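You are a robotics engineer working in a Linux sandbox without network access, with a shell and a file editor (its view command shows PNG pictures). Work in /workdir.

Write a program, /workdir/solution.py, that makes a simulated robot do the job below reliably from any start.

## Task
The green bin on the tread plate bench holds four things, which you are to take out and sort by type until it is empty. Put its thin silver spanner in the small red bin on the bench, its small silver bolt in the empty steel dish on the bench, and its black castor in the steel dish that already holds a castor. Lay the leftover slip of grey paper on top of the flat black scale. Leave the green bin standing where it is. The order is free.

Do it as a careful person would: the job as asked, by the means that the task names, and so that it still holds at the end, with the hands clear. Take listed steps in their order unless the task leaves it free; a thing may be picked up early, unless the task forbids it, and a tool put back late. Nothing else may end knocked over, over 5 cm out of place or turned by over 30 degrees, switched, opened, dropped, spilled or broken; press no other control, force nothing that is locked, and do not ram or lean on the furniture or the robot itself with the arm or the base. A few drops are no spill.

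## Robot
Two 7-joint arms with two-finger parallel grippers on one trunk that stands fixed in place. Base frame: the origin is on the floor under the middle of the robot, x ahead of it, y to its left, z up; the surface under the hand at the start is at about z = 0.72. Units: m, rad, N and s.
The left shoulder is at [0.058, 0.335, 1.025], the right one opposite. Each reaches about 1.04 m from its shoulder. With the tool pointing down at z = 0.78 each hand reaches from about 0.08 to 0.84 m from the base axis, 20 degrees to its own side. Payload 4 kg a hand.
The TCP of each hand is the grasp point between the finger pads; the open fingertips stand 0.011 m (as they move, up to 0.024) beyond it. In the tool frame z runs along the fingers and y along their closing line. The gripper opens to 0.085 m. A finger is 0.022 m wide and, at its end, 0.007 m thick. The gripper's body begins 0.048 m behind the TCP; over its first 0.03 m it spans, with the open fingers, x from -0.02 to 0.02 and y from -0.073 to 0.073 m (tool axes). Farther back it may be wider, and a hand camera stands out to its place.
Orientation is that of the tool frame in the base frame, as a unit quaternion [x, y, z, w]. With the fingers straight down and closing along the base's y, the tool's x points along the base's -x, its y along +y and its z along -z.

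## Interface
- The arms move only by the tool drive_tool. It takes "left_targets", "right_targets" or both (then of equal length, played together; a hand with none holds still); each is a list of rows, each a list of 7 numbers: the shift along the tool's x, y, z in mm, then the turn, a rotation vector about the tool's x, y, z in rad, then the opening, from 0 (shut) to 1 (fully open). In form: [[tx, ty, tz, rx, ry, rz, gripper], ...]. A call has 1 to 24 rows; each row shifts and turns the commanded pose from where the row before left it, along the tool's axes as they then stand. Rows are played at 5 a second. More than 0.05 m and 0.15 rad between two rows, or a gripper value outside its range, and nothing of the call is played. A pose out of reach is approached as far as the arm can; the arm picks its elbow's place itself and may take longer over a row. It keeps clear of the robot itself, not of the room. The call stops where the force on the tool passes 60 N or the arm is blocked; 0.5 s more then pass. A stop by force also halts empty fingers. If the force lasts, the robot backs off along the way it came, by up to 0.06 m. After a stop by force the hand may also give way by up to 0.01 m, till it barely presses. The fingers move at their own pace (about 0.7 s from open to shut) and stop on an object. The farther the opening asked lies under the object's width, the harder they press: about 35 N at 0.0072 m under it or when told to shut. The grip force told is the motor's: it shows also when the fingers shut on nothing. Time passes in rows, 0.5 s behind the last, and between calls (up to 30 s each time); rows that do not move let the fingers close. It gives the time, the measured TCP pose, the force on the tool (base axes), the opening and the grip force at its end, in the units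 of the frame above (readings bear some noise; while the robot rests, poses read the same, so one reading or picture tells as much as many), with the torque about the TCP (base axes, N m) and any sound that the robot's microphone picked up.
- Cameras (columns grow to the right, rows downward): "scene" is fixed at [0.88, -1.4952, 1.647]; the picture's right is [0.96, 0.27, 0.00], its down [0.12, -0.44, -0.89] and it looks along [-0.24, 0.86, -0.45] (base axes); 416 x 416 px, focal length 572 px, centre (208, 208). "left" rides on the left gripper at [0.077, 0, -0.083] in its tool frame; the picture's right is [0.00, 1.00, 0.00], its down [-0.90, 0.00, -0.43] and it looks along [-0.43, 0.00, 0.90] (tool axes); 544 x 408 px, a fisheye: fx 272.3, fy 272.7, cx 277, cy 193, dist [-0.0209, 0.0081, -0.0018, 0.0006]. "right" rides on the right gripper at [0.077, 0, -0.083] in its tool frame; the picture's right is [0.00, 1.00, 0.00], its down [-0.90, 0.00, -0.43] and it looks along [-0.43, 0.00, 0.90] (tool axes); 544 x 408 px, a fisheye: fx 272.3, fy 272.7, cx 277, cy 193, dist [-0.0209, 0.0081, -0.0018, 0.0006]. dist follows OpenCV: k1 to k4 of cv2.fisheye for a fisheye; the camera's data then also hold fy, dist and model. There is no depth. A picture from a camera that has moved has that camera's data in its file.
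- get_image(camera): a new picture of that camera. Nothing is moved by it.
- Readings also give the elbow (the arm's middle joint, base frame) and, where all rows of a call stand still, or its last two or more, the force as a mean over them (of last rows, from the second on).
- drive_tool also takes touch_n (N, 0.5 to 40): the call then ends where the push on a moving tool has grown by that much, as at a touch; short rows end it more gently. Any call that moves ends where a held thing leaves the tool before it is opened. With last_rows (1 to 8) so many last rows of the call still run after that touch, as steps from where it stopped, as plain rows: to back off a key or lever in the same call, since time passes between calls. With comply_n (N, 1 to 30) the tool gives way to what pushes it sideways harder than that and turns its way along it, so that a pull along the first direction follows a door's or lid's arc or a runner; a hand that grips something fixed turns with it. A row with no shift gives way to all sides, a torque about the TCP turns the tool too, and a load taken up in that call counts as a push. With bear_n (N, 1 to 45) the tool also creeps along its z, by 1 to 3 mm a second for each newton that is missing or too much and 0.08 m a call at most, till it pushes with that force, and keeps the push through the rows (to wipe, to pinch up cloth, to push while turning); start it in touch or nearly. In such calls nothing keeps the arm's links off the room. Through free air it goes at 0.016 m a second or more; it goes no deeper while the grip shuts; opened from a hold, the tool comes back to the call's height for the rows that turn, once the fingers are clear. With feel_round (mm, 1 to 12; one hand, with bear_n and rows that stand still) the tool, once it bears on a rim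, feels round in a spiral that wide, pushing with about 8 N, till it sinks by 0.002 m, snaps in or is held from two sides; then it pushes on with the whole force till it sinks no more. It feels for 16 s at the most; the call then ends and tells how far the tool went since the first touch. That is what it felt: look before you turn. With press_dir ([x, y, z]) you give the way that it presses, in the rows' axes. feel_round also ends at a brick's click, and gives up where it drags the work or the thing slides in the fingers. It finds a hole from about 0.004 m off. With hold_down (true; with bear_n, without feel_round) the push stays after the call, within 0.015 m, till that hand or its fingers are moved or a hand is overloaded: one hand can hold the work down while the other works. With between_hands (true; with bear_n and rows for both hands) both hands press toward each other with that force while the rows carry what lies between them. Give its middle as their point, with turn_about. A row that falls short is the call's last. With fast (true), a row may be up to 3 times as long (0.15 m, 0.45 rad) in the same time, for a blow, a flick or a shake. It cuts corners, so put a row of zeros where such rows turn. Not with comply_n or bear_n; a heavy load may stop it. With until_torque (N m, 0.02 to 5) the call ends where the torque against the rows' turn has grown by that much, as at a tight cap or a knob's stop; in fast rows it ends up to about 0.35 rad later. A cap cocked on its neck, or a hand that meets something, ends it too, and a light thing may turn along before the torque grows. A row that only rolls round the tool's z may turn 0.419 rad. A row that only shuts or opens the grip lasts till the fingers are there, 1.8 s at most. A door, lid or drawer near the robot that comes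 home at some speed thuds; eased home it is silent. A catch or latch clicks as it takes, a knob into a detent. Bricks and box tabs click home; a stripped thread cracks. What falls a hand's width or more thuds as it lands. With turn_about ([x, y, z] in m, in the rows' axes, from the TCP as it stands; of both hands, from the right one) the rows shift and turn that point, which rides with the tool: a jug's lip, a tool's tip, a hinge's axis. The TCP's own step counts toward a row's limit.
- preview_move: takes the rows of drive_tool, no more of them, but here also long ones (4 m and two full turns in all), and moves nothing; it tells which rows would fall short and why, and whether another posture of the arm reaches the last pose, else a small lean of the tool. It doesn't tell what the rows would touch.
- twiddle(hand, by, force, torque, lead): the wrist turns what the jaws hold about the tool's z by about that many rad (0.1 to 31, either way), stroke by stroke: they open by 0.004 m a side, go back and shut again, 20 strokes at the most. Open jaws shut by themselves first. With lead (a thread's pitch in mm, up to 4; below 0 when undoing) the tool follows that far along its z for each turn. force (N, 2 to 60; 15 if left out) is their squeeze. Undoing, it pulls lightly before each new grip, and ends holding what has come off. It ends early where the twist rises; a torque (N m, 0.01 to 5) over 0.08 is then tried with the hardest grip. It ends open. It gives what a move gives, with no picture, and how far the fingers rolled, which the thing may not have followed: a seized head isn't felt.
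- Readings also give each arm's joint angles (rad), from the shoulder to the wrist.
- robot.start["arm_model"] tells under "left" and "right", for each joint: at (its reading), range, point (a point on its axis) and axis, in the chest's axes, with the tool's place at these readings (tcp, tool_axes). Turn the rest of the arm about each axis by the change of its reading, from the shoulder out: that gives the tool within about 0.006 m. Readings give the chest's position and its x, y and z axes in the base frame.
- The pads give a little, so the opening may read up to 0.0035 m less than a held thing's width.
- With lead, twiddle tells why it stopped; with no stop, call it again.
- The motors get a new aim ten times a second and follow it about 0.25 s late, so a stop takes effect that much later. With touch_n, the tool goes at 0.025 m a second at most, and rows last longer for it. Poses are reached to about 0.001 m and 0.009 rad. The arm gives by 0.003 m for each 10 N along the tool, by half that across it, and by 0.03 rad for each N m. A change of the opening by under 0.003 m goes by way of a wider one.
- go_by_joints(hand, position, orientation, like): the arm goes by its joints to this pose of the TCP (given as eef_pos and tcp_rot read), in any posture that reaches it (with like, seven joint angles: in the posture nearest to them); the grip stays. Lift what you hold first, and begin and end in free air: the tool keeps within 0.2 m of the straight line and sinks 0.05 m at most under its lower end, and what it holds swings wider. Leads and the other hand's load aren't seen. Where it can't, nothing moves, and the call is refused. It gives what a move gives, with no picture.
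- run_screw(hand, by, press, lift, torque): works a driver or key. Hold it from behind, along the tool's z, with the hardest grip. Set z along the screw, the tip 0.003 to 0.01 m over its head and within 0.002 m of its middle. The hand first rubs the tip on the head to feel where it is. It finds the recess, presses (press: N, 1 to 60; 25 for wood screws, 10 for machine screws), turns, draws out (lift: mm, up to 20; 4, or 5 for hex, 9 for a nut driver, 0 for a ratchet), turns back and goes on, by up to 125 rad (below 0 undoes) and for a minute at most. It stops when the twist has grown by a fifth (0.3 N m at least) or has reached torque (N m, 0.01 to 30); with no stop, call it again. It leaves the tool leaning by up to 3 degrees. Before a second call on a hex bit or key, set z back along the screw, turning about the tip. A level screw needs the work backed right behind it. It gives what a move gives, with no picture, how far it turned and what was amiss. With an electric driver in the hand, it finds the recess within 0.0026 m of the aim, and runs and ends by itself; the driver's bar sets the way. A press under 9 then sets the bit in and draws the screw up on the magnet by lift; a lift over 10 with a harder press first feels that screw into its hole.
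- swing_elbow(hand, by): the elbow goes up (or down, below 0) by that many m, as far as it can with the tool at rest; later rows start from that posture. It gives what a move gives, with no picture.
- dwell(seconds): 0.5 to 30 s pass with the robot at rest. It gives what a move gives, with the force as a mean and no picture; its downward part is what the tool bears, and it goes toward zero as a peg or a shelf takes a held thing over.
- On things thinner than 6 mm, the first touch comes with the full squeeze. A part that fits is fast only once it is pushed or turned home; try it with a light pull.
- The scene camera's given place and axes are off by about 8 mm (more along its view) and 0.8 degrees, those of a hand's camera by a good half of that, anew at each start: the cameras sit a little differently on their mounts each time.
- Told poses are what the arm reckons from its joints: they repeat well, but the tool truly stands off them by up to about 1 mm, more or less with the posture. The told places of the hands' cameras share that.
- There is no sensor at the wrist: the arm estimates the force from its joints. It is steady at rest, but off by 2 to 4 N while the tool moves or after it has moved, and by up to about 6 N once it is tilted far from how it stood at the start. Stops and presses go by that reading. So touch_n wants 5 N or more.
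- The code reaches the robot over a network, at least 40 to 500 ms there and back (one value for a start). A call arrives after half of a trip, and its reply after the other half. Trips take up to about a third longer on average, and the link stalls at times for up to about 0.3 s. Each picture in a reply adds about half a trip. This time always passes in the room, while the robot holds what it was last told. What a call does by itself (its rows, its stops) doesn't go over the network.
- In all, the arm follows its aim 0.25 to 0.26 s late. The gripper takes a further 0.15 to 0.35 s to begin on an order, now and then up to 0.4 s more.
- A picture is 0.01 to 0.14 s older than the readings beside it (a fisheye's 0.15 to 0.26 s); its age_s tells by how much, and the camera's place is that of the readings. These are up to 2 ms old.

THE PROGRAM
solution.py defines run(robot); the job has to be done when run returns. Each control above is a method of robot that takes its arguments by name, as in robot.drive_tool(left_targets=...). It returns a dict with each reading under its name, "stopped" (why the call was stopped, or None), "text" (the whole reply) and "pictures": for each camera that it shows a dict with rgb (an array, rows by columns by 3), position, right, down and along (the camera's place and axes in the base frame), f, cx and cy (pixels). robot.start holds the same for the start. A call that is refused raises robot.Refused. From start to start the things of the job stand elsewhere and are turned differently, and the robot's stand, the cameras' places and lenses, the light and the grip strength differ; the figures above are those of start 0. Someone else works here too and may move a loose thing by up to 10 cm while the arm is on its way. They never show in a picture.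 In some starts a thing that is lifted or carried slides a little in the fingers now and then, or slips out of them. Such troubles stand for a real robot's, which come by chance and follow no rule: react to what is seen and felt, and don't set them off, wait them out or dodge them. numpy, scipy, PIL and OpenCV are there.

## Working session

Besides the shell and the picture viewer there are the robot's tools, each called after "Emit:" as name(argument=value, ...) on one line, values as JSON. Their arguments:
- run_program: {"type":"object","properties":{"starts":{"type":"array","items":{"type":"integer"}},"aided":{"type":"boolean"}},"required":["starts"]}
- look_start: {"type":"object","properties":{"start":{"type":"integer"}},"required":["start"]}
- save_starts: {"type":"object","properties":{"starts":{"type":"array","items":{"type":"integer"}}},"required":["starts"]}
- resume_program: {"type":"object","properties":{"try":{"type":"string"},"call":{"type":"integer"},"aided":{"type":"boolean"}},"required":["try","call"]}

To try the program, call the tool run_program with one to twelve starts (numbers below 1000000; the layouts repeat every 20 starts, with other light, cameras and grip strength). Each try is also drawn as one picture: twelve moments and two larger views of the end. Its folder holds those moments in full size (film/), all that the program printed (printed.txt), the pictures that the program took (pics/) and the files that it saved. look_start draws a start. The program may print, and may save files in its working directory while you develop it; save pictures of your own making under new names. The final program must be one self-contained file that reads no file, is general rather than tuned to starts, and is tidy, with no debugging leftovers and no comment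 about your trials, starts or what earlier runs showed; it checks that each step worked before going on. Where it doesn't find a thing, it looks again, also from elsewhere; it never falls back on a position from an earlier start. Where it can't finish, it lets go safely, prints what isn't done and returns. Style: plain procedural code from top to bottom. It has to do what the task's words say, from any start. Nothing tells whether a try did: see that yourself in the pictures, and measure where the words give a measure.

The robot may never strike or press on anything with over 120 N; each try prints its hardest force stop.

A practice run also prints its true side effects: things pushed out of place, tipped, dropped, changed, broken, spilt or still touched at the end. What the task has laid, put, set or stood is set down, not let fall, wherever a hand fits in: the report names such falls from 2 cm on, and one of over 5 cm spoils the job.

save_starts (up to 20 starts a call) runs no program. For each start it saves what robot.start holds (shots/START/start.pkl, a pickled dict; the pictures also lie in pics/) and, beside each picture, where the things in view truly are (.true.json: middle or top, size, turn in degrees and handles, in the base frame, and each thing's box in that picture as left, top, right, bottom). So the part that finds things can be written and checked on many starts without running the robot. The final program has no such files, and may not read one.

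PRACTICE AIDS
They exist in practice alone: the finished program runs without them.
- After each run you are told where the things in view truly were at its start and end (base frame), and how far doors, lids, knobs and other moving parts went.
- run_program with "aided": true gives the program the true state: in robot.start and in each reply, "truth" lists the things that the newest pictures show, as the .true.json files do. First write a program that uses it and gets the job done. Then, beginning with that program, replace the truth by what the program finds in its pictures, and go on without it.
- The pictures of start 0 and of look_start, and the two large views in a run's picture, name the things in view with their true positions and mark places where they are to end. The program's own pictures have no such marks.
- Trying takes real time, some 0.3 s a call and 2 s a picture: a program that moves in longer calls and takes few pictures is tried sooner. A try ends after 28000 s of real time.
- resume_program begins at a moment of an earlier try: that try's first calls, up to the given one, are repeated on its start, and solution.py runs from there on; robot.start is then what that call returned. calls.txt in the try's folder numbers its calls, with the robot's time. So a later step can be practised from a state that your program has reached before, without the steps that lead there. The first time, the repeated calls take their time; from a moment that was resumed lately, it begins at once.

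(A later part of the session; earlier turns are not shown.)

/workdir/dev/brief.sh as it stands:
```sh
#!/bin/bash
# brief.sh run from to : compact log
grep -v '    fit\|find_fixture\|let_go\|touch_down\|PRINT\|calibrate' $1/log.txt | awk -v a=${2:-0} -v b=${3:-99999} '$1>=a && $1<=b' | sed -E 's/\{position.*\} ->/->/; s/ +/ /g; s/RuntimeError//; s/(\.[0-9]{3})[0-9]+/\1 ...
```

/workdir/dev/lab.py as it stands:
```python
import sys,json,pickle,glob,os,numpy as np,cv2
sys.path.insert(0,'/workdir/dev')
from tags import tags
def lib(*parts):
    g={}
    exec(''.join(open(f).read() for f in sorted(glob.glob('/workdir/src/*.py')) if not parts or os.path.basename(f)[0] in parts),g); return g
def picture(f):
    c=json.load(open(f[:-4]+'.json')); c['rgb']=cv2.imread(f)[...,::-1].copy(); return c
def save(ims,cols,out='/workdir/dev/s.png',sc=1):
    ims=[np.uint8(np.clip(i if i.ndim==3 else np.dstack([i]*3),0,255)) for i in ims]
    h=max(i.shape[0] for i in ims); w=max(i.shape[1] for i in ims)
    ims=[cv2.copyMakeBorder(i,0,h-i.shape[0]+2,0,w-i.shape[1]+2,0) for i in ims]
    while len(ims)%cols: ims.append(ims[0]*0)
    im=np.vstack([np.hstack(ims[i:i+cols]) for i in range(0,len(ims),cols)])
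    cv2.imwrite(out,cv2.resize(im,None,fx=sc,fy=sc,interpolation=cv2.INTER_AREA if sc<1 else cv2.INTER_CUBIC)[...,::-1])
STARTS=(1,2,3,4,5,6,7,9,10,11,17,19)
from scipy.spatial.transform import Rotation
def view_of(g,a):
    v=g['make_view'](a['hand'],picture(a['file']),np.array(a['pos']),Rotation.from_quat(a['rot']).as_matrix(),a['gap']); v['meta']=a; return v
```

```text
truly, at the start (base frame, m): bare castor middle [0.476, 0.001, 0.726], turned -89.0 degrees; steel parts dish middle [0.75, 0.27, 0.741], turned -90.0 degrees; spanner middle [0.55, -0.025, 0.728], turned -90.0 degrees; small red spares bin middle [0.491, -0.492, 0.77], turned -15.0 degrees; steel parts dish middle [0.52, -0.22, 0.741], turned -90.0 degrees; paper scrap middle [0.505, 0.09, 0.724], its own corners [[0.513, 0.16, 0.724], [0.439, 0.066, 0.724], [0.498, 0.019, 0.724], [0.572, 0.114, 0.724]], 100% lying open; kitchen scale middle [0.475, 0.37, 0.729], turned 161.0 degrees; large green spares bin middle [0.505, 0.02, 0.79], turned 0.0 degrees; kitchen scale tare button middle [0.452, 0.469, 0.739], slid to -0.0 (shut 0.0, open 0.002); far brake castor wheel middle [0.747, 0.256, 0.775], turned to 0.1 degrees (shut 0.0, open 360.0); bare castor wheel middle [0.476, -0.013, 0.765], turned to -0.5 degrees (shut 0.0, open 360.0); far brake castor fork middle [0.749, 0.265, 0.756], turned to -12.6 degrees (shut 0.0, open 360.0); bare castor fork middle [0.476, -0.004, 0.746], turned to -1.3 degrees (shut 0.0, open 360.0); far brake castor pedal middle [0.743, 0.236, 0.746], turned to -0.0 degrees (shut 0.0, open 24.0); far brake castor middle [0.75, 0.27, 0.736], turned -90.0 degrees
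truly, at the end (base frame, m): bare castor middle [0.721, 0.272, 0.736], turned -92.0 degrees; steel parts dish middle [0.75, 0.27, 0.741], turned -90.0 degrees; spanner middle [0.493, -0.492, 0.728], turned -104.0 degrees; small red spares bin middle [0.491, -0.492, 0.77], turned -15.0 degrees; castor bolt middle [0.519, -0.221, 0.738], turned -97.0 degrees; steel parts dish middle [0.52, -0.22, 0.741], turned -90.0 degrees; paper scrap middle [0.48, 0.38, 0.741], its own corners [[0.462, 0.446, 0.738], [0.429, 0.343, 0.738], [0.501, 0.321, 0.738], [0.533, 0.423, 0.738]], 97% lying open; kitchen scale middle [0.475, 0.37, 0.729], turned 161.0 degrees; kitchen scale tare button middle [0.452, 0.469, 0.739], slid to -0.0 (shut 0.0, open 0.002); bagged castor middle [0.7, -0.472, 0.745], turned 90.0 degrees; castor wheel middle [0.696, -0.367, 0.736], turned to -0.4 degrees (shut 0.0, open 360.0); full polythene bag middle [0.713, -0.468, 0.74]; castor fork middle [0.719, -0.467, 0.74], turned to -1.5 degrees (shut 0.0, open 360.0); castor fork middle [0.714, -0.358, 0.74], turned to -2.6 degrees (shut 0.0, open 360.0); front-row full polythene bag second from the right middle [0.723, -0.356, 0.74]; castor out of the front-row bag second from the ri middle [0.733, -0.352, 0.745], turned -89.0 degrees
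truly, parts that move: kitchen scale tare button slides from 0 (shut) to 2 (open) mm: -0 at the start, -0 to -0 on the way, -0 at the end; far brake castor wheel turns from 0 (shut) to 360 (open) degrees: 0.1 at the start, 0.1 to 0.2 on the way, 0.2 at the end; bare castor wheel turns from 0 (shut) to 360 (open) degrees: -0.5 at the start, -5.8 to -0.5 on the way, -5.8 at the end; far brake castor fork turns from 0 (shut) to 360 (open) degrees: -12.6 at the start, -12.7 to -11.8 on the way, -12.7 at the end; bare castor fork turns from 0 (shut) to 360 (open) degrees: -1.3 at the start, -1.7 to -0.3 on the way, -0.8 at the end; far brake castor pedal turns from 0 (shut) to 24 (open) degrees: -0 at the start, -0 to -0 on the way, -0 at the end; castor wheel turns from 0 (shut) to 360 (open) degrees: -0.4 at the start, -0.4 to -0.4 on the way, -0.4 at the end; castor fork turns from 0 (shut) to 360 (open) degrees: -1.5 at the start, -1.5 to -1.5 on the way, -1.5 at the end
all four things are sorted

start 31: the program ran to its end; ended at 558 s after 239 calls; force stops 0; side effects: none; picture: runs/013_start31/film.png
truly, at the start (base frame, m): bare castor middle [0.526, 0.051, 0.726], turned -89.0 degrees; steel parts dish middle [0.8, 0.32, 0.741], turned -90.0 degrees; spanner middle [0.6, 0.025, 0.728], turned -90.0 degrees; small red spares bin middle [0.525, -0.344, 0.77], turned -86.0 degrees; steel parts dish middle [0.57, -0.17, 0.741], turned -90.0 degrees; paper scrap middle [0.555, 0.14, 0.724], its own corners [[0.563, 0.21, 0.724], [0.489, 0.116, 0.724], [0.548, 0.069, 0.724], [0.622, 0.164, 0.724]], 100% lying open; kitchen scale middle [0.576, 0.433, 0.729], turned 178.0 degrees; bare castor wheel middle [0.526, 0.037, 0.765],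 turned to -0.5 degrees (shut 0.0, open 360.0); bare castor fork middle [0.526, 0.046, 0.746], turned to -1.3 degrees (shut 0.0, open 360.0); large green spares bin middle [0.555, 0.07, 0.79], turned 0.0 degrees
truly, at the end (base frame, m): bare castor middle [0.77, 0.322, 0.736], turned -92.0 degrees; steel parts dish middle [0.8, 0.32, 0.741], turned -90.0 degrees; spanner middle [0.516, -0.319, 0.728], turned -176.0 degrees; small red spares bin middle [0.525, -0.344, 0.77], turned -86.0 degrees; castor bolt middle [0.568, -0.172, 0.738], turned -83.0 degrees; steel parts dish middle [0.57, -0.17, 0.741], turned -90.0 degrees; paper scrap middle [0.575, 0.437, 0.742], its own corners [[0.539, 0.495, 0.738], [0.536, 0.388, 0.738], [0.611, 0.385, 0.738], [0.614, 0.493, 0.738]], 97% lying open; kitchen scale middle [0.576, 0.433, 0.729], turned 178.0 degrees; kitchen scale tare button middle [0.524, 0.521, 0.739], slid to -0.0 (shut 0.0, open 0.002); bagged castor middle [0.75, -0.422, 0.745], turned 90.0 degrees
truly, parts that move: bare castor wheel turns from 0 (shut) to 360 (open) degrees: -0.5 at the start, -6.1 to -0.5 on the way, -6.1 at the end; bare castor fork turns from 0 (shut) to 360 (open) degrees: -1.3 at the start, -1.6 to -0.5 on the way, -1.5 at the end; kitchen scale tare button slides from 0 (shut) to 2 (open) mm: -0 at the start, -0 to -0 on the way, -0 at the end; far brake castor wheel turns from 0 (shut) to 360 (open) degrees: 0.1 at the start, -1.5 to 0.1 on the way, -1.5 at the end; far brake castor fork turns from 0 (shut) to 360 (open) degrees: -12.6 at the start, -13.3 to -12.6 on the way, -13.3 at the end; far brake castor pedal turns from 0 (shut) to 24 (open) degrees: -0 at the start, -0 to -0 on the way, -0 at the end; castor wheel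 turns from 0 (shut) to 360 (open) degrees: -0.1 at the start, -0.4 to -0 on the way, -0.1 at the end; castor fork turns from 0 (shut) to 360 (open) degrees: -2.6 at the start, -2.6 to -2.6 on the way, -2.6 at the end
spanner: it slipped out of the fingers
spanner: it slipped out of the fingers
all four things are sorted

start 32: the program ran to its end; ended at 588 s after 239 calls; force stops 0; side effects: none; picture: runs/013_start32/film.png
truly, at the start (base frame, m): bare castor middle [0.526, 0.001, 0.726], turned -89.0 degrees; steel parts dish middle [0.8, 0.27, 0.741], turned -90.0 degrees; spanner middle [0.6, -0.025, 0.728], turned -90.0 degrees; small red spares bin middle [0.566, -0.413, 0.77], turned -103.0 degrees; steel parts dish middle [0.496, -0.233, 0.741], turned -175.0 degrees; paper scrap middle [0.555, 0.09, 0.724], its own corners [[0.563, 0.16, 0.724], [0.489, 0.066, 0.724], [0.548, 0.019, 0.724], [0.622, 0.114, 0.724]], 100% lying open; kitchen scale middle [0.549, 0.332, 0.729], turned 28.0 degrees; kitchen scale tare button middle [0.638, 0.282, 0.739], slid to -0.0 (shut 0.0, open 0.002); large green spares bin middle [0.555, 0.02, 0.79], turned 0.0 degrees; bare castor wheel middle [0.526, -0.013, 0.765], turned to -0.5 degrees (shut 0.0, open 360.0); bare castor fork middle [0.526, -0.004, 0.746], turned to -1.3 degrees (shut 0.0, open 360.0); far brake castor wheel middle [0.797, 0.256, 0.775], turned to 0.1 degrees (shut 0.0, open 360.0); far brake castor fork middle [0.799, 0.265, 0.756], turned to -12.6 degrees (shut 0.0, open 360.0); far brake castor pedal middle [0.793, 0.236, 0.746], turned to -0.0 degrees (shut 0.0, open 24.0)
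truly, at the end (base frame, m): bare castor middle [0.77, 0.272, 0.736], turned -93.0 degrees; steel parts dish middle [0.8, 0.27, 0.741], turned -90.0 degrees; spanner middle [0.562, -0.413, 0.728], turned 168.0 degrees; small red spares bin middle [0.566, -0.413, 0.77], turned -103.0 degrees; castor bolt middle [0.494, -0.234, 0.738], turned -97.0 degrees; steel parts dish middle [0.496, -0.233, 0.741], turned -175.0 degrees; paper scrap middle [0.527, 0.369, 0.742], its own corners [[0.467, 0.401, 0.738], [0.518, 0.306, 0.738], [0.584, 0.342, 0.738], [0.533, 0.437, 0.738]], 96% lying open; kitchen scale middle [0.549, 0.332, 0.729], turned 28.0 degrees; kitchen scale tare button middle [0.638, 0.282, 0.739], slid to -0.0 (shut 0.0, open 0.002); bagged castor middle [0.75, -0.472, 0.745], turned 90.0 degrees
truly, parts that move: kitchen scale tare button slides from 0 (shut) to 2 (open) mm: -0 at the start, -0 to -0 on the way, -0 at the end; bare castor wheel turns from 0 (shut) to 360 (open) degrees: -0.5 at the start, -1.4 to -0.5 on the way, -1.4 at the end; bare castor fork turns from 0 (shut) to 360 (open) degrees: -1.3 at the start, -1.3 to 0.5 on the way, 0.5 at the end; far brake castor wheel turns from 0 (shut) to 360 (open) degrees: 0.1 at the start, -2.1 to 0.1 on the way, -1.9 at the end; far brake castor fork turns from 0 (shut) to 360 (open) degrees: -12.6 at the start, -12.6 to -6.3 on the way, -6.3 at the end; far brake castor pedal turns from 0 (shut) to 24 (open) degrees: -0 at the start, -0 to -0 on the way, -0 at the end; castor wheel turns from 0 (shut) to 360 (open) degrees: -0.1 at the start, -0.1 to -0 on the way, -0 at the end; castor wheel turns from 0 (shut) to 360 (open) degrees: -0.4 at the start, -0.4 to -0.4 on the way, -0.4 at the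 end
all four things are sorted

start 33: the program ran to its end; ended at 612 s after 256 calls; force stops 0; side effects: none; picture: runs/013_start33/film.png
truly, at the start (base frame, m): bare castor middle [0.476, 0.101, 0.726], turned -89.0 degrees; steel parts dish middle [0.75, 0.37, 0.741], turned -90.0 degrees; spanner middle [0.55, 0.075, 0.728], turned -90.0 degrees; small red spares bin middle [0.512, -0.354, 0.77], turned -167.0 degrees; castor bolt middle [0.485, 0.024, 0.728], turned -90.0 degrees; steel parts dish middle [0.462, -0.122, 0.741], turned 3.0 degrees; paper scrap middle [0.505, 0.19, 0.724], its own corners [[0.513, 0.26, 0.724], [0.439, 0.166, 0.724], [0.498, 0.119, 0.724], [0.572, 0.214, 0.724]], 100% lying open; kitchen scale middle [0.529, 0.499, 0.729], turned 106.0 degrees; large green spares bin middle [0.505, 0.12, 0.79], turned 0.0 degrees; bare castor wheel middle [0.476, 0.087, 0.765], turned to -0.5 degrees (shut 0.0, open 360.0); bare castor fork middle [0.476, 0.096, 0.746], turned to -1.3 degrees (shut 0.0, open 360.0); far brake castor wheel middle [0.747, 0.356, 0.775], turned to 0.1 degrees (shut 0.0, open 360.0); frontmost empty polythene bag of the heap middle [0.758, -0.057, 0.777]; bagged castor middle [0.71, 0.005, 0.745], turned -5.0 degrees; full polythene bag middle [0.714, -0.011, 0.74]; castor fork middle [0.713, -0.015, 0.74], turned to -1.2 degrees (shut 0.0, open 360.0)
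truly, at the end (base frame, m): bare castor middle [0.72, 0.371, 0.736], turned -92.0 degrees; steel parts dish middle [0.75, 0.37, 0.741], turned -90.0 degrees; spanner middle [0.515, -0.357, 0.728], turned -77.0 degrees; small red spares bin middle [0.513, -0.354, 0.77], turned -167.0 degrees; castor bolt middle [0.461, -0.123, 0.738], turned -96.0 degrees; steel parts dish middle [0.462, -0.122, 0.741], turned 3.0 degrees; paper scrap middle [0.536, 0.501, 0.742], its own corners [[0.58, 0.553, 0.738], [0.476, 0.523, 0.738], [0.497, 0.451, 0.738], [0.601, 0.481, 0.738]], 96% lying open; kitchen scale middle [0.529, 0.499, 0.729], turned 106.0 degrees; kitchen scale tare button middle [0.596, 0.576, 0.739], slid to -0.0 (shut 0.0, open 0.002); bare castor wheel middle [0.72, 0.357, 0.775], turned to -1.9 degrees (shut 0.0, open 360.0); bagged castor middle [0.7, -0.372, 0.745], turned 90.0 degrees; bare castor fork middle [0.72, 0.366, 0.756], turned to 1.5 degrees (shut 0.0, open 360.0); large green spares bin middle [0.505, 0.12, 0.79], turned 0.0 degrees; near brake castor middle [0.667, -0.617, 0.745], turned 30.0 degrees; full polythene bag middle [0.713, -0.368, 0.74]; castor fork middle [0.719, -0.367, 0.74], turned to -1.5 degrees (shut 0.0, open 360.0)
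truly, parts that move: bare castor wheel turns from 0 (shut) to 360 (open) degrees: -0.5 at the start, -1.9 to -0.5 on the way, -1.9 at the end; bare castor fork turns from 0 (shut) to 360 (open) degrees: -1.3 at the start, -1.3 to 1.5 on the way, 1.5 at the end; far brake castor wheel turns from 0 (shut) to 360 (open) degrees: 0.1 at the start, 0 to 0.1 on the way, 0.1 at the end; castor fork turns from 0 (shut) to 360 (open) degrees: -1.2 at the start, -1.9 to -1.2 on the way, -1.5 at the end; kitchen scale tare button slides from 0 (shut) to 2 (open) mm: -0 at the start, -0 to -0 on the way, -0 at the end; far brake castor fork turns from 0 (shut) to 360 (open) degrees: -12.6 at the start, -14 to -12.6 on the way, -13.2 at the end; near brake castor fork turns from 0 (shut) to 360 (open) degrees: -12.6 at the start, -12.6 to -12.6 on the way, -12.6 at the end; far brake castor pedal turns from 0 (shut) to 24 (open) degrees: -0 at the start, -0 to -0 on the way, -0 at the end
spanner: it is no longer where it was seen
all four things are sorted

start 34: the program ran to its end; ended at 505 s after 228 calls; force stops 0; side effects: none; picture: runs/013_start34/film.png
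truly, at the start (base frame, m): bare castor middle [0.476, 0.051, 0.726], turned -89.0 degrees; steel parts dish middle [0.75, 0.32, 0.741], turned -90.0 degrees; spanner middle [0.55, 0.025, 0.728], turned -90.0 degrees; small red spares bin middle [0.504, -0.383, 0.77], turned 115.0 degrees; castor bolt middle [0.485, -0.026, 0.728], turned -90.0 degrees; steel parts dish middle [0.474, -0.183, 0.741], turned 175.0 degrees; paper scrap middle [0.505, 0.14, 0.724], its own corners [[0.513, 0.21, 0.724], [0.439, 0.116, 0.724], [0.498, 0.069, 0.724], [0.572, 0.164, 0.724]], 100% lying open; kitchen scale middle [0.521, 0.428, 0.729], turned 58.0 degrees; large green spares bin middle [0.505, 0.07, 0.79], turned 0.0 degrees; bare castor wheel middle [0.476, 0.037, 0.765], turned to -0.5 degrees (shut 0.0, open 360.0); bare castor fork middle [0.476, 0.046, 0.746], turned to -1.3 degrees (shut 0.0, open 360.0); far brake castor wheel middle [0.747, 0.306, 0.775], turned to 0.1 degrees (shut 0.0, open 360.0); kitchen scale tare button middle [0.623, 0.428, 0.739], slid to -0.0 (shut 0.0, open 0.002); far brake castor pedal middle [0.743, 0.286, 0.746], turned to -0.0 degrees (shut 0.0, open 24.0); far brake castor fork middle [0.749, 0.315, 0.756], turned to -12.6 degrees (shut 0.0, open 360.0); far brake castor middle [0.75, 0.32, 0.736], turned -90.0 degrees
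truly, at the end (base frame, m): bare castor middle [0.721, 0.322, 0.736], turned -91.0 degrees; steel parts dish middle [0.75, 0.32, 0.741], turned -90.0 degrees; spanner middle [0.5, -0.385, 0.728], turned -155.0 degrees; small red spares bin middle [0.504, -0.382, 0.77], turned 115.0 degrees; castor bolt middle [0.476, -0.189, 0.738], turned -99.0 degrees; steel parts dish middle [0.474, -0.183, 0.741], turned 175.0 degrees; paper scrap middle [0.49, 0.446, 0.742], its own corners [[0.422, 0.444, 0.738], [0.513, 0.388, 0.738], [0.553, 0.452, 0.738], [0.461, 0.508, 0.738]], 97% lying open; kitchen scale middle [0.521, 0.428, 0.729], turned 58.0 degrees; kitchen scale tare button middle [0.623, 0.428, 0.739], slid to -0.0 (shut 0.0, open 0.002); bagged castor middle [0.7, -0.422, 0.745], turned 90.0 degrees; bare castor wheel middle [0.72, 0.308, 0.775], turned to -2.3 degrees (shut 0.0, open 360.0); full polythene bag middle [0.713, -0.418, 0.74]; castor fork middle [0.719, -0.417, 0.74], turned to -1.5 degrees (shut 0.0, open 360.0); castor wheel middle [0.696, -0.317, 0.736], turned to -0.4 degrees (shut 0.0, open 360.0); bare castor fork middle [0.721, 0.317, 0.756], turned to -0.0 degrees (shut 0.0, open 360.0); castor fork middle [0.714, -0.308, 0.74], turned to -2.6 degrees (shut 0.0, open 360.0)
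truly, parts that move: bare castor wheel turns from 0 (shut) to 360 (open) degrees: -0.5 at the start, -2.5 to -0.5 on the way, -2.3 at the end; bare castor fork turns from 0 (shut) to 360 (open) degrees: -1.3 at the start, -1.3 to -0 on the way, -0 at the end; far brake castor wheel turns from 0 (shut) to 360 (open) degrees: 0.1 at the start, 0 to 0.1 on the way, -0 at the end; kitchen scale tare button slides from 0 (shut) to 2 (open) mm: -0 at the start, -0 to -0 on the way, -0 at the end; far brake castor pedal turns from 0 (shut) to 24 (open) degrees: -0 at the start, -0 to -0 on the way, -0 at the end; far brake castor fork turns from 0 (shut) to 360 (open) degrees: -12.6 at the start, -12.6 to -11.7 on the way, -11.7 at the end; castor fork turns from 0 (shut) to 360 (open) degrees: -1.2 at the start, -2.6 to -1.2 on the way, -1.2 at the end; castor fork turns from 0 (shut) to 360 (open) degrees: -1.5 at the start, -1.5 to -1.5 on the way, -1.5 at the end
all four things are sorted

start 35: the program ran to its end; ended at 914 s after 389 calls; force stops 0; side effects: none; picture: runs/013_start35/film.png
truly, at the start (base frame, m): bare castor middle [0.526, 0.101, 0.726], turned -89.0 degrees; steel parts dish middle [0.8, 0.37, 0.741], turned -90.0 degrees; spanner middle [0.6, 0.075, 0.728], turned -90.0 degrees; small red spares bin middle [0.559, -0.341, 0.77], turned 110.0 degrees; steel parts dish middle [0.543, -0.127, 0.741], turned 5.0 degrees; paper scrap middle [0.555, 0.19, 0.724], its own corners [[0.563, 0.26, 0.724], [0.489, 0.166, 0.724], [0.548, 0.12, 0.724], [0.622, 0.214, 0.724]], 100% lying open; kitchen scale middle [0.588, 0.49, 0.729], turned 102.0 degrees; bare castor wheel middle [0.526, 0.087, 0.765], turned to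 -0.5 degrees (shut 0.0, open 360.0); bare castor fork middle [0.526, 0.096, 0.746], turned to -1.3 degrees (shut 0.0, open 360.0); large green spares bin middle [0.555, 0.12, 0.79], turned 0.0 degrees
truly, at the end (base frame, m): bare castor middle [0.77, 0.373, 0.736], turned -93.0 degrees; steel parts dish middle [0.8, 0.37, 0.741], turned -90.0 degrees; spanner middle [0.557, -0.342, 0.728], turned -159.0 degrees; small red spares bin middle [0.559, -0.341, 0.77], turned 109.0 degrees; castor bolt middle [0.543, -0.129, 0.738], turned -91.0 degrees; steel parts dish middle [0.543, -0.127, 0.741], turned 5.0 degrees; paper scrap middle [0.595, 0.49, 0.742], its own corners [[0.644, 0.538, 0.738], [0.538, 0.517, 0.738], [0.552, 0.444, 0.738], [0.658, 0.465, 0.738]], 96% lying open; kitchen scale middle [0.588, 0.49, 0.729], turned 102.0 degrees; kitchen scale tare button middle [0.661, 0.561, 0.739], slid to -0.0 (shut 0.0, open 0.002); large green spares bin middle [0.555, 0.12, 0.79], turned 0.0 degrees; bare castor wheel middle [0.77, 0.359, 0.775], turned to -0.3 degrees (shut 0.0, open 360.0); bagged castor middle [0.75, -0.372, 0.745], turned 90.0 degrees
truly, parts that move: bare castor wheel turns from 0 (shut) to 360 (open) degrees: -0.5 at the start, -0.5 to -0.3 on the way, -0.3 at the end; bare castor fork turns from 0 (shut) to 360 (open) degrees: -1.3 at the start, -1.3 to 3.6 on the way, 3.6 at the end; kitchen scale tare button slides from 0 (shut) to 2 (open) mm: -0 at the start, -0 to -0 on the way, -0 at the end; far brake castor wheel turns from 0 (shut) to 360 (open) degrees: 0.1 at the start, -2.4 to 0.1 on the way, -2.4 at the end; far brake castor pedal turns from 0 (shut) to 24 (open) degrees: -0 at the start, -0 to -0 on the way, -0 at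 the end; far brake castor fork turns from 0 (shut) to 360 (open) degrees: -12.6 at the start, -12.8 to -9.7 on the way, -9.7 at the end; castor wheel turns from 0 (shut) to 360 (open) degrees: -0.1 at the start, -0.1 to -0 on the way, -0.1 at the end; castor wheel turns from 0 (shut) to 360 (open) degrees: -0.4 at the start, -0.4 to -0.4 on the way, -0.4 at the end
bolt: there is no room for the hand
bolt: there is no room for the hand
bolt: there is no room for the hand
bolt: there is no room for the hand
bolt: it is not seen clearly
bolt: there is no room for the hand
bolt: there is no room for the hand
all four things are sorted

start 36: the program ran to its end; ended at 543 s after 249 calls; force stops 0; side effects: none; picture: runs/013_start36/film.png
truly, at the start (base frame, m): bare castor middle [0.476, 0.001, 0.726], turned -89.0 degrees; steel parts dish middle [0.75, 0.27, 0.741], turned -90.0 degrees; spanner middle [0.55, -0.025, 0.728], turned -90.0 degrees; small red spares bin middle [0.494, -0.421, 0.77], turned -4.0 degrees; castor bolt middle [0.485, -0.076, 0.728], turned -90.0 degrees; steel parts dish middle [0.52, -0.22, 0.741], turned -90.0 degrees; paper scrap middle [0.505, 0.09, 0.724], its own corners [[0.513, 0.16, 0.724], [0.439, 0.066, 0.724], [0.498, 0.02, 0.724], [0.572, 0.114, 0.724]], 100% lying open; kitchen scale middle [0.487, 0.338, 0.729], turned 79.0 degrees; large green spares bin middle [0.505, 0.02, 0.79], turned 0.0 degrees; bare castor wheel middle [0.476, -0.013, 0.765], turned to -0.5 degrees (shut 0.0, open 360.0); bare castor fork middle [0.476, -0.004, 0.746], turned to -1.3 degrees (shut 0.0, open 360.0); kitchen scale tare button middle [0.582, 0.376, 0.739], slid to -0.0 (shut 0.0, open 0.002)
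truly, at the end (base frame, m): bare castor middle [0.721, 0.274, 0.736], turned -92.0 degrees; steel parts dish middle [0.75, 0.27, 0.741], turned -90.0 degrees; spanner middle [0.496, -0.422, 0.728], turned -93.0 degrees; small red spares bin middle [0.495, -0.421, 0.77], turned -4.0 degrees; castor bolt middle [0.521, -0.221, 0.738], turned -86.0 degrees; steel parts dish middle [0.52, -0.22, 0.741], turned -90.0 degrees; paper scrap middle [0.449, 0.344, 0.742], its own corners [[0.386, 0.318, 0.738], [0.492, 0.298, 0.738], [0.506, 0.372, 0.739], [0.4, 0.391, 0.738]], 96% lying open; kitchen scale middle [0.487, 0.338, 0.729], turned 79.0 degrees; kitchen scale tare button middle [0.582, 0.376, 0.739], slid to -0.0 (shut 0.0, open 0.002); bagged castor middle [0.7, -0.472, 0.745], turned 90.0 degrees; castor wheel middle [0.696, -0.367, 0.736], turned to -0.4 degrees (shut 0.0, open 360.0); full polythene bag middle [0.713, -0.468, 0.74]; castor fork middle [0.72, -0.467, 0.74], turned to -1.5 degrees (shut 0.0, open 360.0); castor fork middle [0.714, -0.357, 0.74], turned to -2.6 degrees (shut 0.0, open 360.0); front-row full polythene bag second from the right middle [0.723, -0.356, 0.74]; bare castor wheel middle [0.721, 0.26, 0.775], turned to 0.6 degrees (shut 0.0, open 360.0)
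truly, parts that move: bare castor wheel turns from 0 (shut) to 360 (open) degrees: -0.5 at the start, -0.5 to 0.7 on the way, 0.6 at the end; bare castor fork turns from 0 (shut) to 360 (open) degrees: -1.3 at the start, -2 to -0 on the way, -0 at the end; kitchen scale tare button slides from 0 (shut) to 2 (open) mm: -0 at the start, -0 to -0 on the way, -0 at the end; castor wheel turns from 0 (shut) to 360 (open) degrees: -0.4 at the start, -0.4 to -0 on the way, -0.4 at the end; castor fork turns from 0 (shut) to 360 (open) degrees: -1.5 at the start, -1.5 to -1.5 on the way, -1.5 at the end; castor fork turns from 0 (shut) to 360 (open) degrees: -2.6 at the start, -2.6 to -2.6 on the way, -2.6 at the end; far brake castor wheel turns from 0 (shut) to 360 (open) degrees: 0.1 at the start, -1.2 to 0.1 on the way, -1.2 at the end; far brake castor fork turns from 0 (shut) to 360 (open) degrees: -12.6 at the start, -14.6 to -12.6 on the way, -12.8 at the end
spanner: it slipped out of the fingers
all four things are sorted

start 38: the program ran to its end; ended at 538 s after 248 calls; force stops 0; side effects: none; picture: runs/013_start38/film.png
truly, at the start (base frame, m): bare castor middle [0.476, 0.051, 0.726], turned -89.0 degrees; steel parts dish middle [0.75, 0.32, 0.741], turned -90.0 degrees; spanner middle [0.55, 0.025, 0.728], turned -90.0 degrees; small red spares bin middle [0.513, -0.379, 0.77], turned 175.0 degrees; castor bolt middle [0.485, -0.026, 0.728], turned -90.0 degrees; steel parts dish middle [0.481, -0.171, 0.741], turned 177.0 degrees; paper scrap middle [0.505, 0.14, 0.724], its own corners [[0.513, 0.21, 0.724], [0.439, 0.116, 0.724], [0.498, 0.069, 0.724], [0.572, 0.164, 0.724]], 100% lying open; kitchen scale middle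 [0.504, 0.384, 0.729], turned 128.0 degrees; large green spares bin middle [0.505, 0.07, 0.79], turned 0.0 degrees; bare castor wheel middle [0.476, 0.037, 0.765], turned to -0.5 degrees (shut 0.0, open 360.0); bare castor fork middle [0.476, 0.046, 0.746], turned to -1.3 degrees (shut 0.0, open 360.0); far brake castor wheel middle [0.747, 0.306, 0.775], turned to 0.1 degrees (shut 0.0, open 360.0); far brake castor pedal middle [0.743, 0.286, 0.746], turned to -0.0 degrees (shut 0.0, open 24.0); far brake castor fork middle [0.749, 0.315, 0.756], turned to -12.6 degrees (shut 0.0, open 360.0); kitchen scale tare button middle [0.537, 0.48, 0.739], slid to -0.0 (shut 0.0, open 0.002); far brake castor middle [0.75, 0.32, 0.736], turned -90.0 degrees
truly, at the end (base frame, m): bare castor middle [0.72, 0.322, 0.736], turned -94.0 degrees; steel parts dish middle [0.75, 0.32, 0.741], turned -90.0 degrees; spanner middle [0.514, -0.381, 0.728], turned -93.0 degrees; small red spares bin middle [0.513, -0.379, 0.77], turned 175.0 degrees; castor bolt middle [0.483, -0.171, 0.738], turned -97.0 degrees; steel parts dish middle [0.481, -0.171, 0.741], turned 177.0 degrees; paper scrap middle [0.51, 0.391, 0.742], its own corners [[0.532, 0.456, 0.738], [0.447, 0.389, 0.738], [0.494, 0.33, 0.738], [0.578, 0.397, 0.738]], 97% lying open; kitchen scale middle [0.504, 0.384, 0.729], turned 128.0 degrees; kitchen scale tare button middle [0.537, 0.48, 0.739], slid to -0.0 (shut 0.0, open 0.002); bagged castor middle [0.7, -0.422, 0.745], turned 90.0 degrees; bare castor wheel middle [0.719, 0.308, 0.775], turned to -2.9 degrees (shut 0.0, open 360.0); full polythene bag middle [0.713, -0.418, 0.74]; castor fork middle [0.719, -0.417, 0.74], turned to -1.5 degrees (shut 0.0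, open 360.0); castor wheel middle [0.696, -0.317, 0.736], turned to -0.4 degrees (shut 0.0, open 360.0); bare castor fork middle [0.719, 0.317, 0.756], turned to 1.1 degrees (shut 0.0, open 360.0); castor fork middle [0.714, -0.308, 0.74], turned to -2.6 degrees (shut 0.0, open 360.0)
truly, parts that move: bare castor wheel turns from 0 (shut) to 360 (open) degrees: -0.5 at the start, -2.9 to -0.5 on the way, -2.9 at the end; bare castor fork turns from 0 (shut) to 360 (open) degrees: -1.3 at the start, -2.6 to 1.1 on the way, 1.1 at the end; far brake castor wheel turns from 0 (shut) to 360 (open) degrees: 0.1 at the start, 0.1 to 0.1 on the way, 0.1 at the end; far brake castor pedal turns from 0 (shut) to 24 (open) degrees: -0 at the start, -0 to -0 on the way, -0 at the end; far brake castor fork turns from 0 (shut) to 360 (open) degrees: -12.6 at the start, -12.6 to -11.4 on the way, -12.1 at the end; kitchen scale tare button slides from 0 (shut) to 2 (open) mm: -0 at the start, -0 to -0 on the way, -0 at the end; castor fork turns from 0 (shut) to 360 (open) degrees: -1.5 at the start, -1.5 to -1.5 on the way, -1.5 at the end; castor wheel turns from 0 (shut) to 360 (open) degrees: -0.4 at the start, -0.4 to -0.4 on the way, -0.4 at the end
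spanner: it slipped out of the fingers
all four things are sorted

start 39: the program ran to its end; ended at 584 s after 257 calls; force stops 0; side effects: none; picture: runs/013_start39/film.png
truly, at the start (base frame, m): bare castor middle [0.426, 0.101, 0.726], turned -89.0 degrees; steel parts dish middle [0.7, 0.37, 0.741], turned -90.0 degrees; spanner middle [0.5, 0.075, 0.728], turned -90.0 degrees; small red spares bin middle [0.452, -0.373, 0.77], turned -101.0 degrees; castor bolt middle [0.435, 0.024, 0.728], turned -90.0 degrees; steel parts dish middle [0.484, -0.159, 0.741], turned -33.0 degrees; paper scrap middle [0.455, 0.19, 0.724], its own corners [[0.463, 0.26, 0.724], [0.389, 0.166, 0.724], [0.448, 0.12, 0.724], [0.522, 0.214, 0.724]], 100% lying open; kitchen scale middle [0.485, 0.446, 0.729], turned 102.0 degrees; bare castor wheel middle [0.426, 0.087, 0.765], turned to -0.5 degrees (shut 0.0, open 360.0); bare castor fork middle [0.426, 0.096, 0.746], turned to -1.3 degrees (shut 0.0, open 360.0); large green spares bin middle [0.455, 0.12, 0.79], turned 0.0 degrees; far brake castor wheel middle [0.697, 0.356, 0.775], turned to 0.1 degrees (shut 0.0, open 360.0); bagged castor middle [0.66, 0.005, 0.745], turned -5.0 degrees; full polythene bag middle [0.664, -0.01, 0.74]; castor fork middle [0.663, -0.015, 0.74], turned to -1.2 degrees (shut 0.0, open 360.0); far brake castor fork middle [0.699, 0.365, 0.756], turned to -12.6 degrees (shut 0.0, open 360.0)
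truly, at the end (base frame, m): bare castor middle [0.67, 0.368, 0.736], turned 92.0 degrees; steel parts dish middle [0.7, 0.37, 0.741], turned -90.0 degrees; spanner middle [0.448, -0.377, 0.728], turned 170.0 degrees; small red spares bin middle [0.452, -0.373, 0.77], turned -100.0 degrees; castor bolt middle [0.485, -0.16, 0.738], turned -88.0 degrees; steel parts dish middle [0.484, -0.159, 0.741], turned -33.0 degrees; paper scrap middle [0.492, 0.448, 0.742], its own corners [[0.541, 0.495, 0.738], [0.435, 0.476, 0.738], [0.449, 0.402, 0.738], [0.554, 0.421, 0.738]], 96% lying open; kitchen scale middle [0.485, 0.446, 0.729], turned 102.0 degrees; kitchen scale tare button middle [0.558, 0.517, 0.739], slid to -0.0 (shut 0.0, open 0.002); bare castor wheel middle [0.669, 0.382, 0.775], turned to -2.1 degrees (shut 0.0, open 360.0); bagged castor middle [0.65, -0.372, 0.745], turned 90.0 degrees; bare castor fork middle [0.669, 0.373, 0.756], turned to 2.1 degrees (shut 0.0, open 360.0); full polythene bag middle [0.663, -0.368, 0.74]; castor fork middle [0.67, -0.367, 0.74], turned to -1.5 degrees (shut 0.0, open 360.0); near brake castor middle [0.617, -0.617, 0.745], turned 30.0 degrees; large green spares bin middle [0.455, 0.12, 0.79], turned 0.0 degrees
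truly, parts that move: bare castor wheel turns from 0 (shut) to 360 (open) degrees: -0.5 at the start, -2.1 to -0.5 on the way, -2.1 at the end; bare castor fork turns from 0 (shut) to 360 (open) degrees: -1.3 at the start, -1.3 to 5.2 on the way, 2.1 at the end; far brake castor wheel turns from 0 (shut) to 360 (open) degrees: 0.1 at the start, 0 to 0.1 on the way, -0 at the end; castor fork turns from 0 (shut) to 360 (open) degrees: -1.2 at the start, -1.9 to -1.2 on the way, -1.5 at the end; far brake castor fork turns from 0 (shut) to 360 (open) degrees: -12.6 at the start, -12.6 to -11.1 on the way, -11.1 at the end; kitchen scale tare button slides from 0 (shut) to 2 (open) mm: -0 at the start, -0 to -0 on the way, -0 at the end; far brake castor pedal turns from 0 (shut) to 24 (open) degrees: -0 at the start, -0 to -0 on the way, -0 at the end; castor wheel turns from 0 (shut) to 360 (open) degrees: -0.1 at the start, -0.1 to -0 on the way, -0.1 at the end
spanner: it slipped out of the fingers
all four things are sorted
```

```bash
cd /workdir; dev/brief.sh runs/013_start35 480 999; for s in 28 33 31 36 38 39; do echo == $s; dev/brief.sh runs/013_start$s | sed -n '/sort_out paper/,/sort_out spanner/p' | grep -v locate; done
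```

```text
 493.3 locate bolt <66,67,68> -> (0.644, bolt, [0.535 0.024 0.724 1.591]) 
 493.3 find_thing bolt -> (0.644, bolt, [0.535 0.024 0.724 1.591]) TRUE [0.535, 0.024, 0.728] yaw -90.0 tilt 8
 493.3 plan_grasp bolt {[0.535 0.024 0.749 ] o0.03 [-89. 0. -0.]}
 510.1 take -> None tcp [0.535 0.025 0.748] gap 0.011
 527.7 deliver bolt -> None tcp [ 0.543 -0.128 0.92 ] gap 0.025
 541.0 locate bolt <70,71,72> -> (0.161, bolt, [ 0.544 -0.127 0.734 1.154]) 
 555.3 locate bolt <73,74,75> -> (0.356, bolt, [0.465 0.258 0.724 2.844]) 
 571.0 locate bolt <76,77,78> -> (0.282, bolt, [0.470 0.257 0.724 0.304]) 
 571.0 find_thing bolt -> (0.356, bolt, [0.465 0.258 0.724 2.844]) TRUE [0.543, -0.129, 0.738] yaw -91.0 tilt 8
 571.0 plan_grasp bolt None
 571.0 nudge RAISED ('there is no room for the hand') tcp [0.554 0.117 0.990] gap 0.085
 589.2 locate bolt <79,80,81> -> (0.285, bolt, [ 0.644 -0.016 0.724 1.088]) 
 605.4 locate bolt <82,83,84> -> (0.282, bolt, [ 0.544 -0.127 0.734 1.315]) 
 620.1 locate bolt <85,86,87> -> (0.299, bolt, [0.465 0.253 0.724 1.560]) 
 620.1 find_thing bolt -> (0.299, bolt, [0.465 0.253 0.724 1.560]) TRUE [0.543, -0.129, 0.738] yaw -91.0 tilt 8
 620.1 plan_grasp bolt None
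 620.1 nudge RAISED ('there is no room for the hand') tcp [0.554 0.117 0.890] gap 0.085
 639.0 locate bolt <88,89,90> -> (0.305, bolt, [ 0.644 -0.017 0.724 2.094]) 
 655.2 locate bolt <91,92,93> -> (0.198, bolt, [ 0.543 -0.127 0.734 1.359]) 
 669.9 locate bolt <94,95,96> -> (0.289, bolt, [0.469 0.257 0.724 0.123]) 
 669.9 find_thing bolt -> (0.305, bolt, [ 0.644 -0.017 0.724 2.094]) TRUE [0.543, -0.129, 0.738] yaw -91.0 tilt 8
 669.9 plan_grasp bolt None
 669.9 nudge RAISED ('there is no room for the hand') tcp [0.554 0.118 0.990] gap 0.085
 689.3 locate bolt <97,98,99> -> (0.278, bolt, [ 0.646 -0.014 0.724 1.456]) 
 705.7 locate bolt <100,101,102> -> (0.235, bolt, [ 0.543 -0.128 0.734 1.387]) 
 720.1 locate bolt <103,104,105> -> (0.344, bolt, [0.465 0.258 0.724 2.894]) 
 720.1 find_thing bolt -> (0.344, bolt, [0.465 0.258 0.724 2.894]) TRUE [0.543, -0.129, 0.738] yaw -91.0 tilt 8
 720.1 plan_grasp bolt None
 720.1 nudge RAISED ('there is no room for the hand') tcp [0.554 0.117 0.889] gap 0.085
 738.7 locate bolt <106,107,108> -> (0.302, bolt, [ 0.640 -0.007 0.739 0.471]) 
 755.1 locate bolt <109,110,111> -> (0.164, bolt, [ 0.543 -0.127 0.734 1.151]) 
 769.8 locate bolt <112,113,114> -> (0.235, bolt, [0.47 0.258 0.724 0.017]) 
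 769.8 find_thing bolt -> (0.302, bolt, [ 0.640 -0.007 0.739 0.471]) TRUE [0.543, -0.129, 0.738] yaw -91.0 tilt 8
 769.8 plan_grasp bolt None
 788.6 locate bolt <115,116,117> -> (0.276, bolt, [ 0.643 -0.013 0.724 0.926]) 
 805.1 locate bolt <118,119,120> -> (0.150, bolt, [ 0.544 -0.127 0.734 1.349]) 
 819.8 locate bolt <121,122,123> -> (0.356, bolt, [ 0.647 -0.015 0.724 1.606]) 
 819.8 find_thing bolt -> (0.356, bolt, [ 0.647 -0.015 0.724 1.606]) TRUE [0.543, -0.129, 0.738] yaw -91.0 tilt 8
 819.8 plan_grasp bolt None
 819.8 nudge RAISED ('there is no room for the hand') tcp [0.554 0.117 0.889] gap 0.085
 838.8 locate bolt <124,125,126> -> (0.377, bolt, [0.465 0.258 0.724 3.103]) 
 855.6 locate bolt <127,128,129> -> (0.229, bolt, [ 0.544 -0.128 0.734 1.374]) 
 870.4 locate bolt <130,131,132> -> (0.353, bolt, [0.469 0.257 0.724 0.315]) 
 870.4 find_thing bolt -> (0.377, bolt, [0.465 0.258 0.724 3.103]) TRUE [0.543, -0.129, 0.738] yaw -91.0 tilt 8
 870.4 plan_grasp bolt None
 870.4 nudge RAISED ('there is no room for the hand') tcp [0.555 0.118 0.990] gap 0.085
 889.7 locate bolt <133,134,135> -> (0.329, bolt, [ 0.644 -0.002 0.74 1.513]) 
 906.4 locate bolt <136,137,138> -> (0.331, bolt, [ 0.543 -0.129 0.734 1.429]) 
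 906.4 find_thing bolt -> (0.331, bolt, [ 0.543 -0.129 0.734 1.429]) TRUE [0.543, -0.129, 0.738] yaw -91.0 tilt 8
 906.4 sort_out bolt -> True 
== 28
 315.5 sort_out paper -> True 
 372.3 find_thing spanner -> (0.707, spanner, [0.549 0.076 0.724 4.700]) TRUE [0.55, 0.075, 0.728] yaw -90.0 tilt 1
 372.3 plan_grasp spanner {[0.520 0.073 0.749 ] o0.084 [-91. 0. -0.]}
 386.7 take RAISED ('it is no longer where it was seen') tcp [0.520 0.072 0.740] gap 0.085
 402.2 find_thing spanner -> (0.688, spanner, [0.552 0.125 0.724 4.711]) TRUE [0.553, 0.125, 0.728] yaw -90.0 tilt 1
 402.2 plan_grasp spanner {[0.523 0.121 0.749 ] o0.084 [-90. 0. -0.]}
 426.3 take -> None tcp [0.522 0.122 0.748] gap 0.013
 444.9 deliver spanner -> None tcp [ 0.517 -0.330 0.919] gap 0.019
 459.6 find_thing spanner -> (0.741, spanner, [ 0.515 -0.327 0.724 5.492]) TRUE [0.516, -0.328, 0.728] yaw -45.0 tilt 1
 459.6 sort_out spanner -> True 
== 33
 336.6 sort_out paper -> True 
 397.6 find_thing spanner -> (0.640, spanner, [0.547 0.076 0.724 4.694]) TRUE [0.55, 0.075, 0.728] yaw -90.0 tilt 1
 397.6 plan_grasp spanner {[0.518 0.073 0.749 ] o0.084 [-91. 0. -0.]}
 411.8 take RAISED ('it is no longer where it was seen') tcp [0.519 0.073 0.736] gap 0.083
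 428.8 find_thing spanner -> (0.593, spanner, [0.579 0.117 0.724 4.697]) TRUE [0.582, 0.117, 0.728] yaw -89.0 tilt 1
 428.8 plan_grasp spanner None
 451.8 nudge spanner -> None tcp [0.537 0.118 0.916] gap 0.000
 463.1 find_thing spanner -> (0.668, spanner, [0.544 0.12 0.724 4.675]) TRUE [0.546, 0.119, 0.728] yaw -91.0 tilt 1
 463.1 plan_grasp spanner {[0.515 0.117 0.749 ] o0.084 [-92. 0. -0.]}
 486.4 take -> None tcp [0.516 0.118 0.748] gap 0.013
 506.8 deliver spanner -> None tcp [ 0.514 -0.358 0.920] gap 0.019
 521.6 find_thing spanner -> (0.757, spanner, [ 0.513 -0.355 0.724 4.931]) TRUE [0.515, -0.357, 0.728] yaw -77.0 tilt 1
 521.6 sort_out spanner -> True 
== 31
 336.8 sort_out paper -> True 
 383.5 find_thing spanner -> (0.731, spanner, [0.599 0.025 0.724 4.697]) TRUE [0.6, 0.025, 0.728] yaw -90.0 tilt 1
 383.5 plan_grasp spanner {[0.570 0.021 0.749 ] o0.084 [-91. 0. -0.]}
 407.6 take -> None tcp [0.570 0.021 0.748] gap 0.013
 409.8 EVENT stopped in row 8 (hand): the held thing left the tool; the commanded pose is now the measured one [] tcp [0.570 0.022 0.901] gap 0.000
 409.8 deliver RAISED ('it slipped out of the fingers') tcp [0.570 0.022 0.901] gap 0.000
 425.1 find_thing spanner -> (0.748, spanner, [0.570 0.023 0.724 4.699]) TRUE [0.571, 0.023, 0.728] yaw -90.0 tilt 1
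 425.1 plan_grasp spanner {[0.570 0.019 0.749 ] o0.033 [-91. 0. -0.]}
 443.3 take -> None tcp [0.571 0.021 0.748] gap 0.013
 456.4 EVENT stopped in row 18 (hand): the held thing left the tool; the commanded pose is now the measured one [] tcp [ 0.519 -0.345 0.769] gap 0.000
 456.4 deliver RAISED ('it slipped out of the fingers') tcp [ 0.519 -0.345 0.769] gap 0.000
 472.0 find_thing spanner -> (0.690, spanner, [ 0.517 -0.320 0.724 3.222]) TRUE [0.516, -0.319, 0.728] yaw -176.0 tilt 179
 472.0 sort_out spanner -> True 
== 36
 317.7 sort_out paper -> True 
 375.0 find_thing spanner -> (0.705, spanner, [ 0.548 -0.023 0.724 4.692]) TRUE [0.55, -0.025, 0.728] yaw -90.0 tilt 1
 375.0 plan_grasp spanner {[ 0.519 -0.027 0.749 ] o0.084 [-91. 0. -0.]}
 396.4 take -> None tcp [ 0.519 -0.026 0.748] gap 0.013
 398.4 EVENT stopped in row 8 (hand): the held thing left the tool; the commanded pose is now the measured one [] tcp [ 0.520 -0.026 0.890] gap 0.000
 398.4 deliver RAISED ('it slipped out of the fingers') tcp [ 0.520 -0.026 0.890] gap 0.000
 412.5 find_thing spanner -> (0.710, spanner, [ 0.519 -0.022 0.724 4.694]) TRUE [0.521, -0.024, 0.728] yaw -90.0 tilt 1
 412.5 plan_grasp spanner {[ 0.519 -0.026 0.749 ] o0.033 [-91. 0. -0.]}
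 428.4 take -> None tcp [ 0.519 -0.025 0.748 ] gap 0.013
 446.2 deliver spanner -> None tcp [ 0.494 -0.423 0.920] gap 0.019
 459.8 find_thing spanner -> (0.709, spanner, [ 0.495 -0.422 0.724 4.643]) TRUE [0.496, -0.422, 0.728] yaw -93.0 tilt 1
 459.8 sort_out spanner -> True 
== 38
 309.9 sort_out paper -> True 
 367.3 find_thing spanner -> (0.679, spanner, [0.549 0.028 0.724 4.705]) TRUE [0.55, 0.025, 0.728] yaw -90.0 tilt 1
 367.3 plan_grasp spanner {[0.520 0.024 0.749 ] o0.084 [-90. 0. -0.]}
 389.2 take -> None tcp [0.520 0.025 0.748] gap 0.013
 392.5 EVENT stopped in row 8 (hand): the held thing left the tool; the commanded pose is now the measured one ['heard: thud'] tcp [0.520 0.024 0.916] gap 0.000
 392.5 deliver RAISED ('it slipped out of the fingers') tcp [0.520 0.024 0.916] gap 0.000
 406.7 find_thing spanner -> (0.656, spanner, [0.520 0.024 0.724 4.693]) TRUE [0.521, 0.022, 0.728] yaw -91.0 tilt 1
 406.7 plan_grasp spanner {[0.520 0.020 0.749 ] o0.033 [-91. 0. -0.]}
 423.0 take -> None tcp [0.520 0.021 0.748] gap 0.013
 441.5 deliver spanner -> None tcp [ 0.513 -0.382 0.920] gap 0.019
 455.0 find_thing spanner -> (0.715, spanner, [ 0.514 -0.378 0.724 4.657]) TRUE [0.514, -0.381, 0.728] yaw -93.0 tilt 1
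 455.0 sort_out spanner -> True 
== 39
 331.3 sort_out paper -> True 
 390.0 find_thing spanner -> (0.595, spanner, [0.499 0.076 0.724 4.698]) TRUE [0.5, 0.075, 0.728] yaw -90.0 tilt 1
 390.0 plan_grasp spanner {[0.470 0.072 0.749 ] o0.084 [-91. 0. -0.]}
 413.6 take -> None tcp [0.471 0.073 0.747] gap 0.013
 415.8 EVENT stopped in row 8 (hand): the held thing left the tool; the commanded pose is now the measured one [] tcp [0.472 0.074 0.901] gap 0.000
 415.8 deliver RAISED ('it slipped out of the fingers') tcp [0.472 0.074 0.901] gap 0.000
 430.5 find_thing spanner -> (0.589, spanner, [0.478 0.074 0.724 4.853]) TRUE [0.479, 0.074, 0.728] yaw -81.0 tilt 1
 430.5 plan_grasp spanner {[0.469 0.069 0.749 ] o0.053 [-82. 0. -0.]}
 452.7 take -> None tcp [0.47 0.070 0.747] gap 0.013
 472.6 deliver spanner -> None tcp [ 0.447 -0.371 0.920] gap 0.020
 483.0 find_thing spanner -> (0.727, spanner, [ 0.447 -0.377 0.724 2.957]) TRUE [0.448, -0.377, 0.728] yaw 170.0 tilt 1
 483.0 sort_out spanner -> True 
```

```bash
cd /workdir && grep -H "find_thing" runs/013*/log.txt | sed -E 's/runs.013_start//; s/.log.txt: *[0-9.]+ find_thing (left|right)//' | awk '{print $1,$2,$4}' | tr -d '(,' | awk '{k=$1" "$2; a[k]=a[k]" "$3} END{for(k in a) print k":"a[k]}' | sort -k2,2 -k1,1 | awk '{printf "%s | ", $0} NR%4==0{print ""}'; cat dev/t8.py; N=bolt python dev/t8.py 013_start35:70,71,72
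```

```text
20 bolt: 0.6622 0.532 | 27 bolt: 0.6342 0.6526 | 28 bolt: 0.6286 0.549 | 30 bolt: 0.5488 0.5797 | 
31 bolt: 0.6082 0.5148 | 32 bolt: 0.6039 0.3353 | 33 bolt: 0.5843 0.5077 | 34 bolt: 0.6438 0.4074 | 
35 bolt: 0.6449 0.3561 0.2991 0.3054 0.3448 0.3023 0.3562 0.3771 0.3317 | 36 bolt: 0.6525 0.6403 | 38 bolt: 0.6709 0.4443 | 39 bolt: 0.6311 0.4746 | 
20 castor: 0.5344 0.3968 | 27 castor: 0.5048 0.3722 | 28 castor: 0.527 0.3935 | 30 castor: 0.583 0.3907 | 
31 castor: 0.5893 0.3996 | 32 castor: 0.5515 0.2947 | 33 castor: 0.5478 0.3776 | 34 castor: 0.5703 0.3854 | 
35 castor: 0.5486 0.2926 | 36 castor: 0.5129 0.3296 | 38 castor: 0.5652 0.3781 | 39 castor: 0.4628 0.4264 | 
20 paper: 0.7121 0.5308 | 27 paper: 0.7465 0.4933 | 28 paper: 0.8371 0.5365 | 30 paper: 0.7796 0.4984 | 
31 paper: 0.8664 0.5276 | 32 paper: 0.7907 0.5204 | 33 paper: 0.8252 0.5134 | 34 paper: 0.853 0.5146 | 
35 paper: 0.8476 0.5236 | 36 paper: 0.7515 0.5163 | 38 paper: 0.7689 0.497 | 39 paper: 0.7986 0.487 | 
20 spanner: 0.717 0.7187 | 27 spanner: 0.6599 0.7359 | 28 spanner: 0.7077 0.6885 0.7417 | 30 spanner: 0.7246 0.7072 | 
31 spanner: 0.7311 0.7484 0.6904 | 32 spanner: 0.6235 0.7277 | 33 spanner: 0.6401 0.5939 0.6684 0.7574 | 34 spanner: 0.7079 0.7034 | 
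35 spanner: 0.7457 0.7685 | 36 spanner: 0.7058 0.7105 0.7096 | 38 spanner: 0.6796 0.6562 0.7158 | 39 spanner: 0.5951 0.5893 0.7279 | 
import sys; sys.path.insert(0,'/workdir/dev')
from lab import *
g=lib(*'abcdefgh'); ims=[]
args=sys.argv[1:]
for spec in args:
    run,ids=spec.split(':'); m=tags('runs/'+run); 
    for after in map(int,ids.split(',')):
        g['MOUNT'].update(m[after]['mount']); g['WORLD'].update(m[after]['world'])
        before=[i for i,a in enumerate(m[:after]) if ('take_references' in a['tag'] or a['tag'].startswith('look_around/sort_out')) and a['hand']==m[after]['hand'] and np.linalg.norm(np.subtract(a['pos'],m[after]['pos']))<0.005 and abs(np.dot(a['rot'],m[after]['rot']))>0.999][-1]
        b,a=view_of(g,m[before]),view_of(g,m[after]); c=np.s_[20:270,120:430]
        ims+=[a['rgb'][c],g['novelty'](os.environ.get('N','spanner'),b,a)[c]*255]
save(ims,6,sc=0.85)
```

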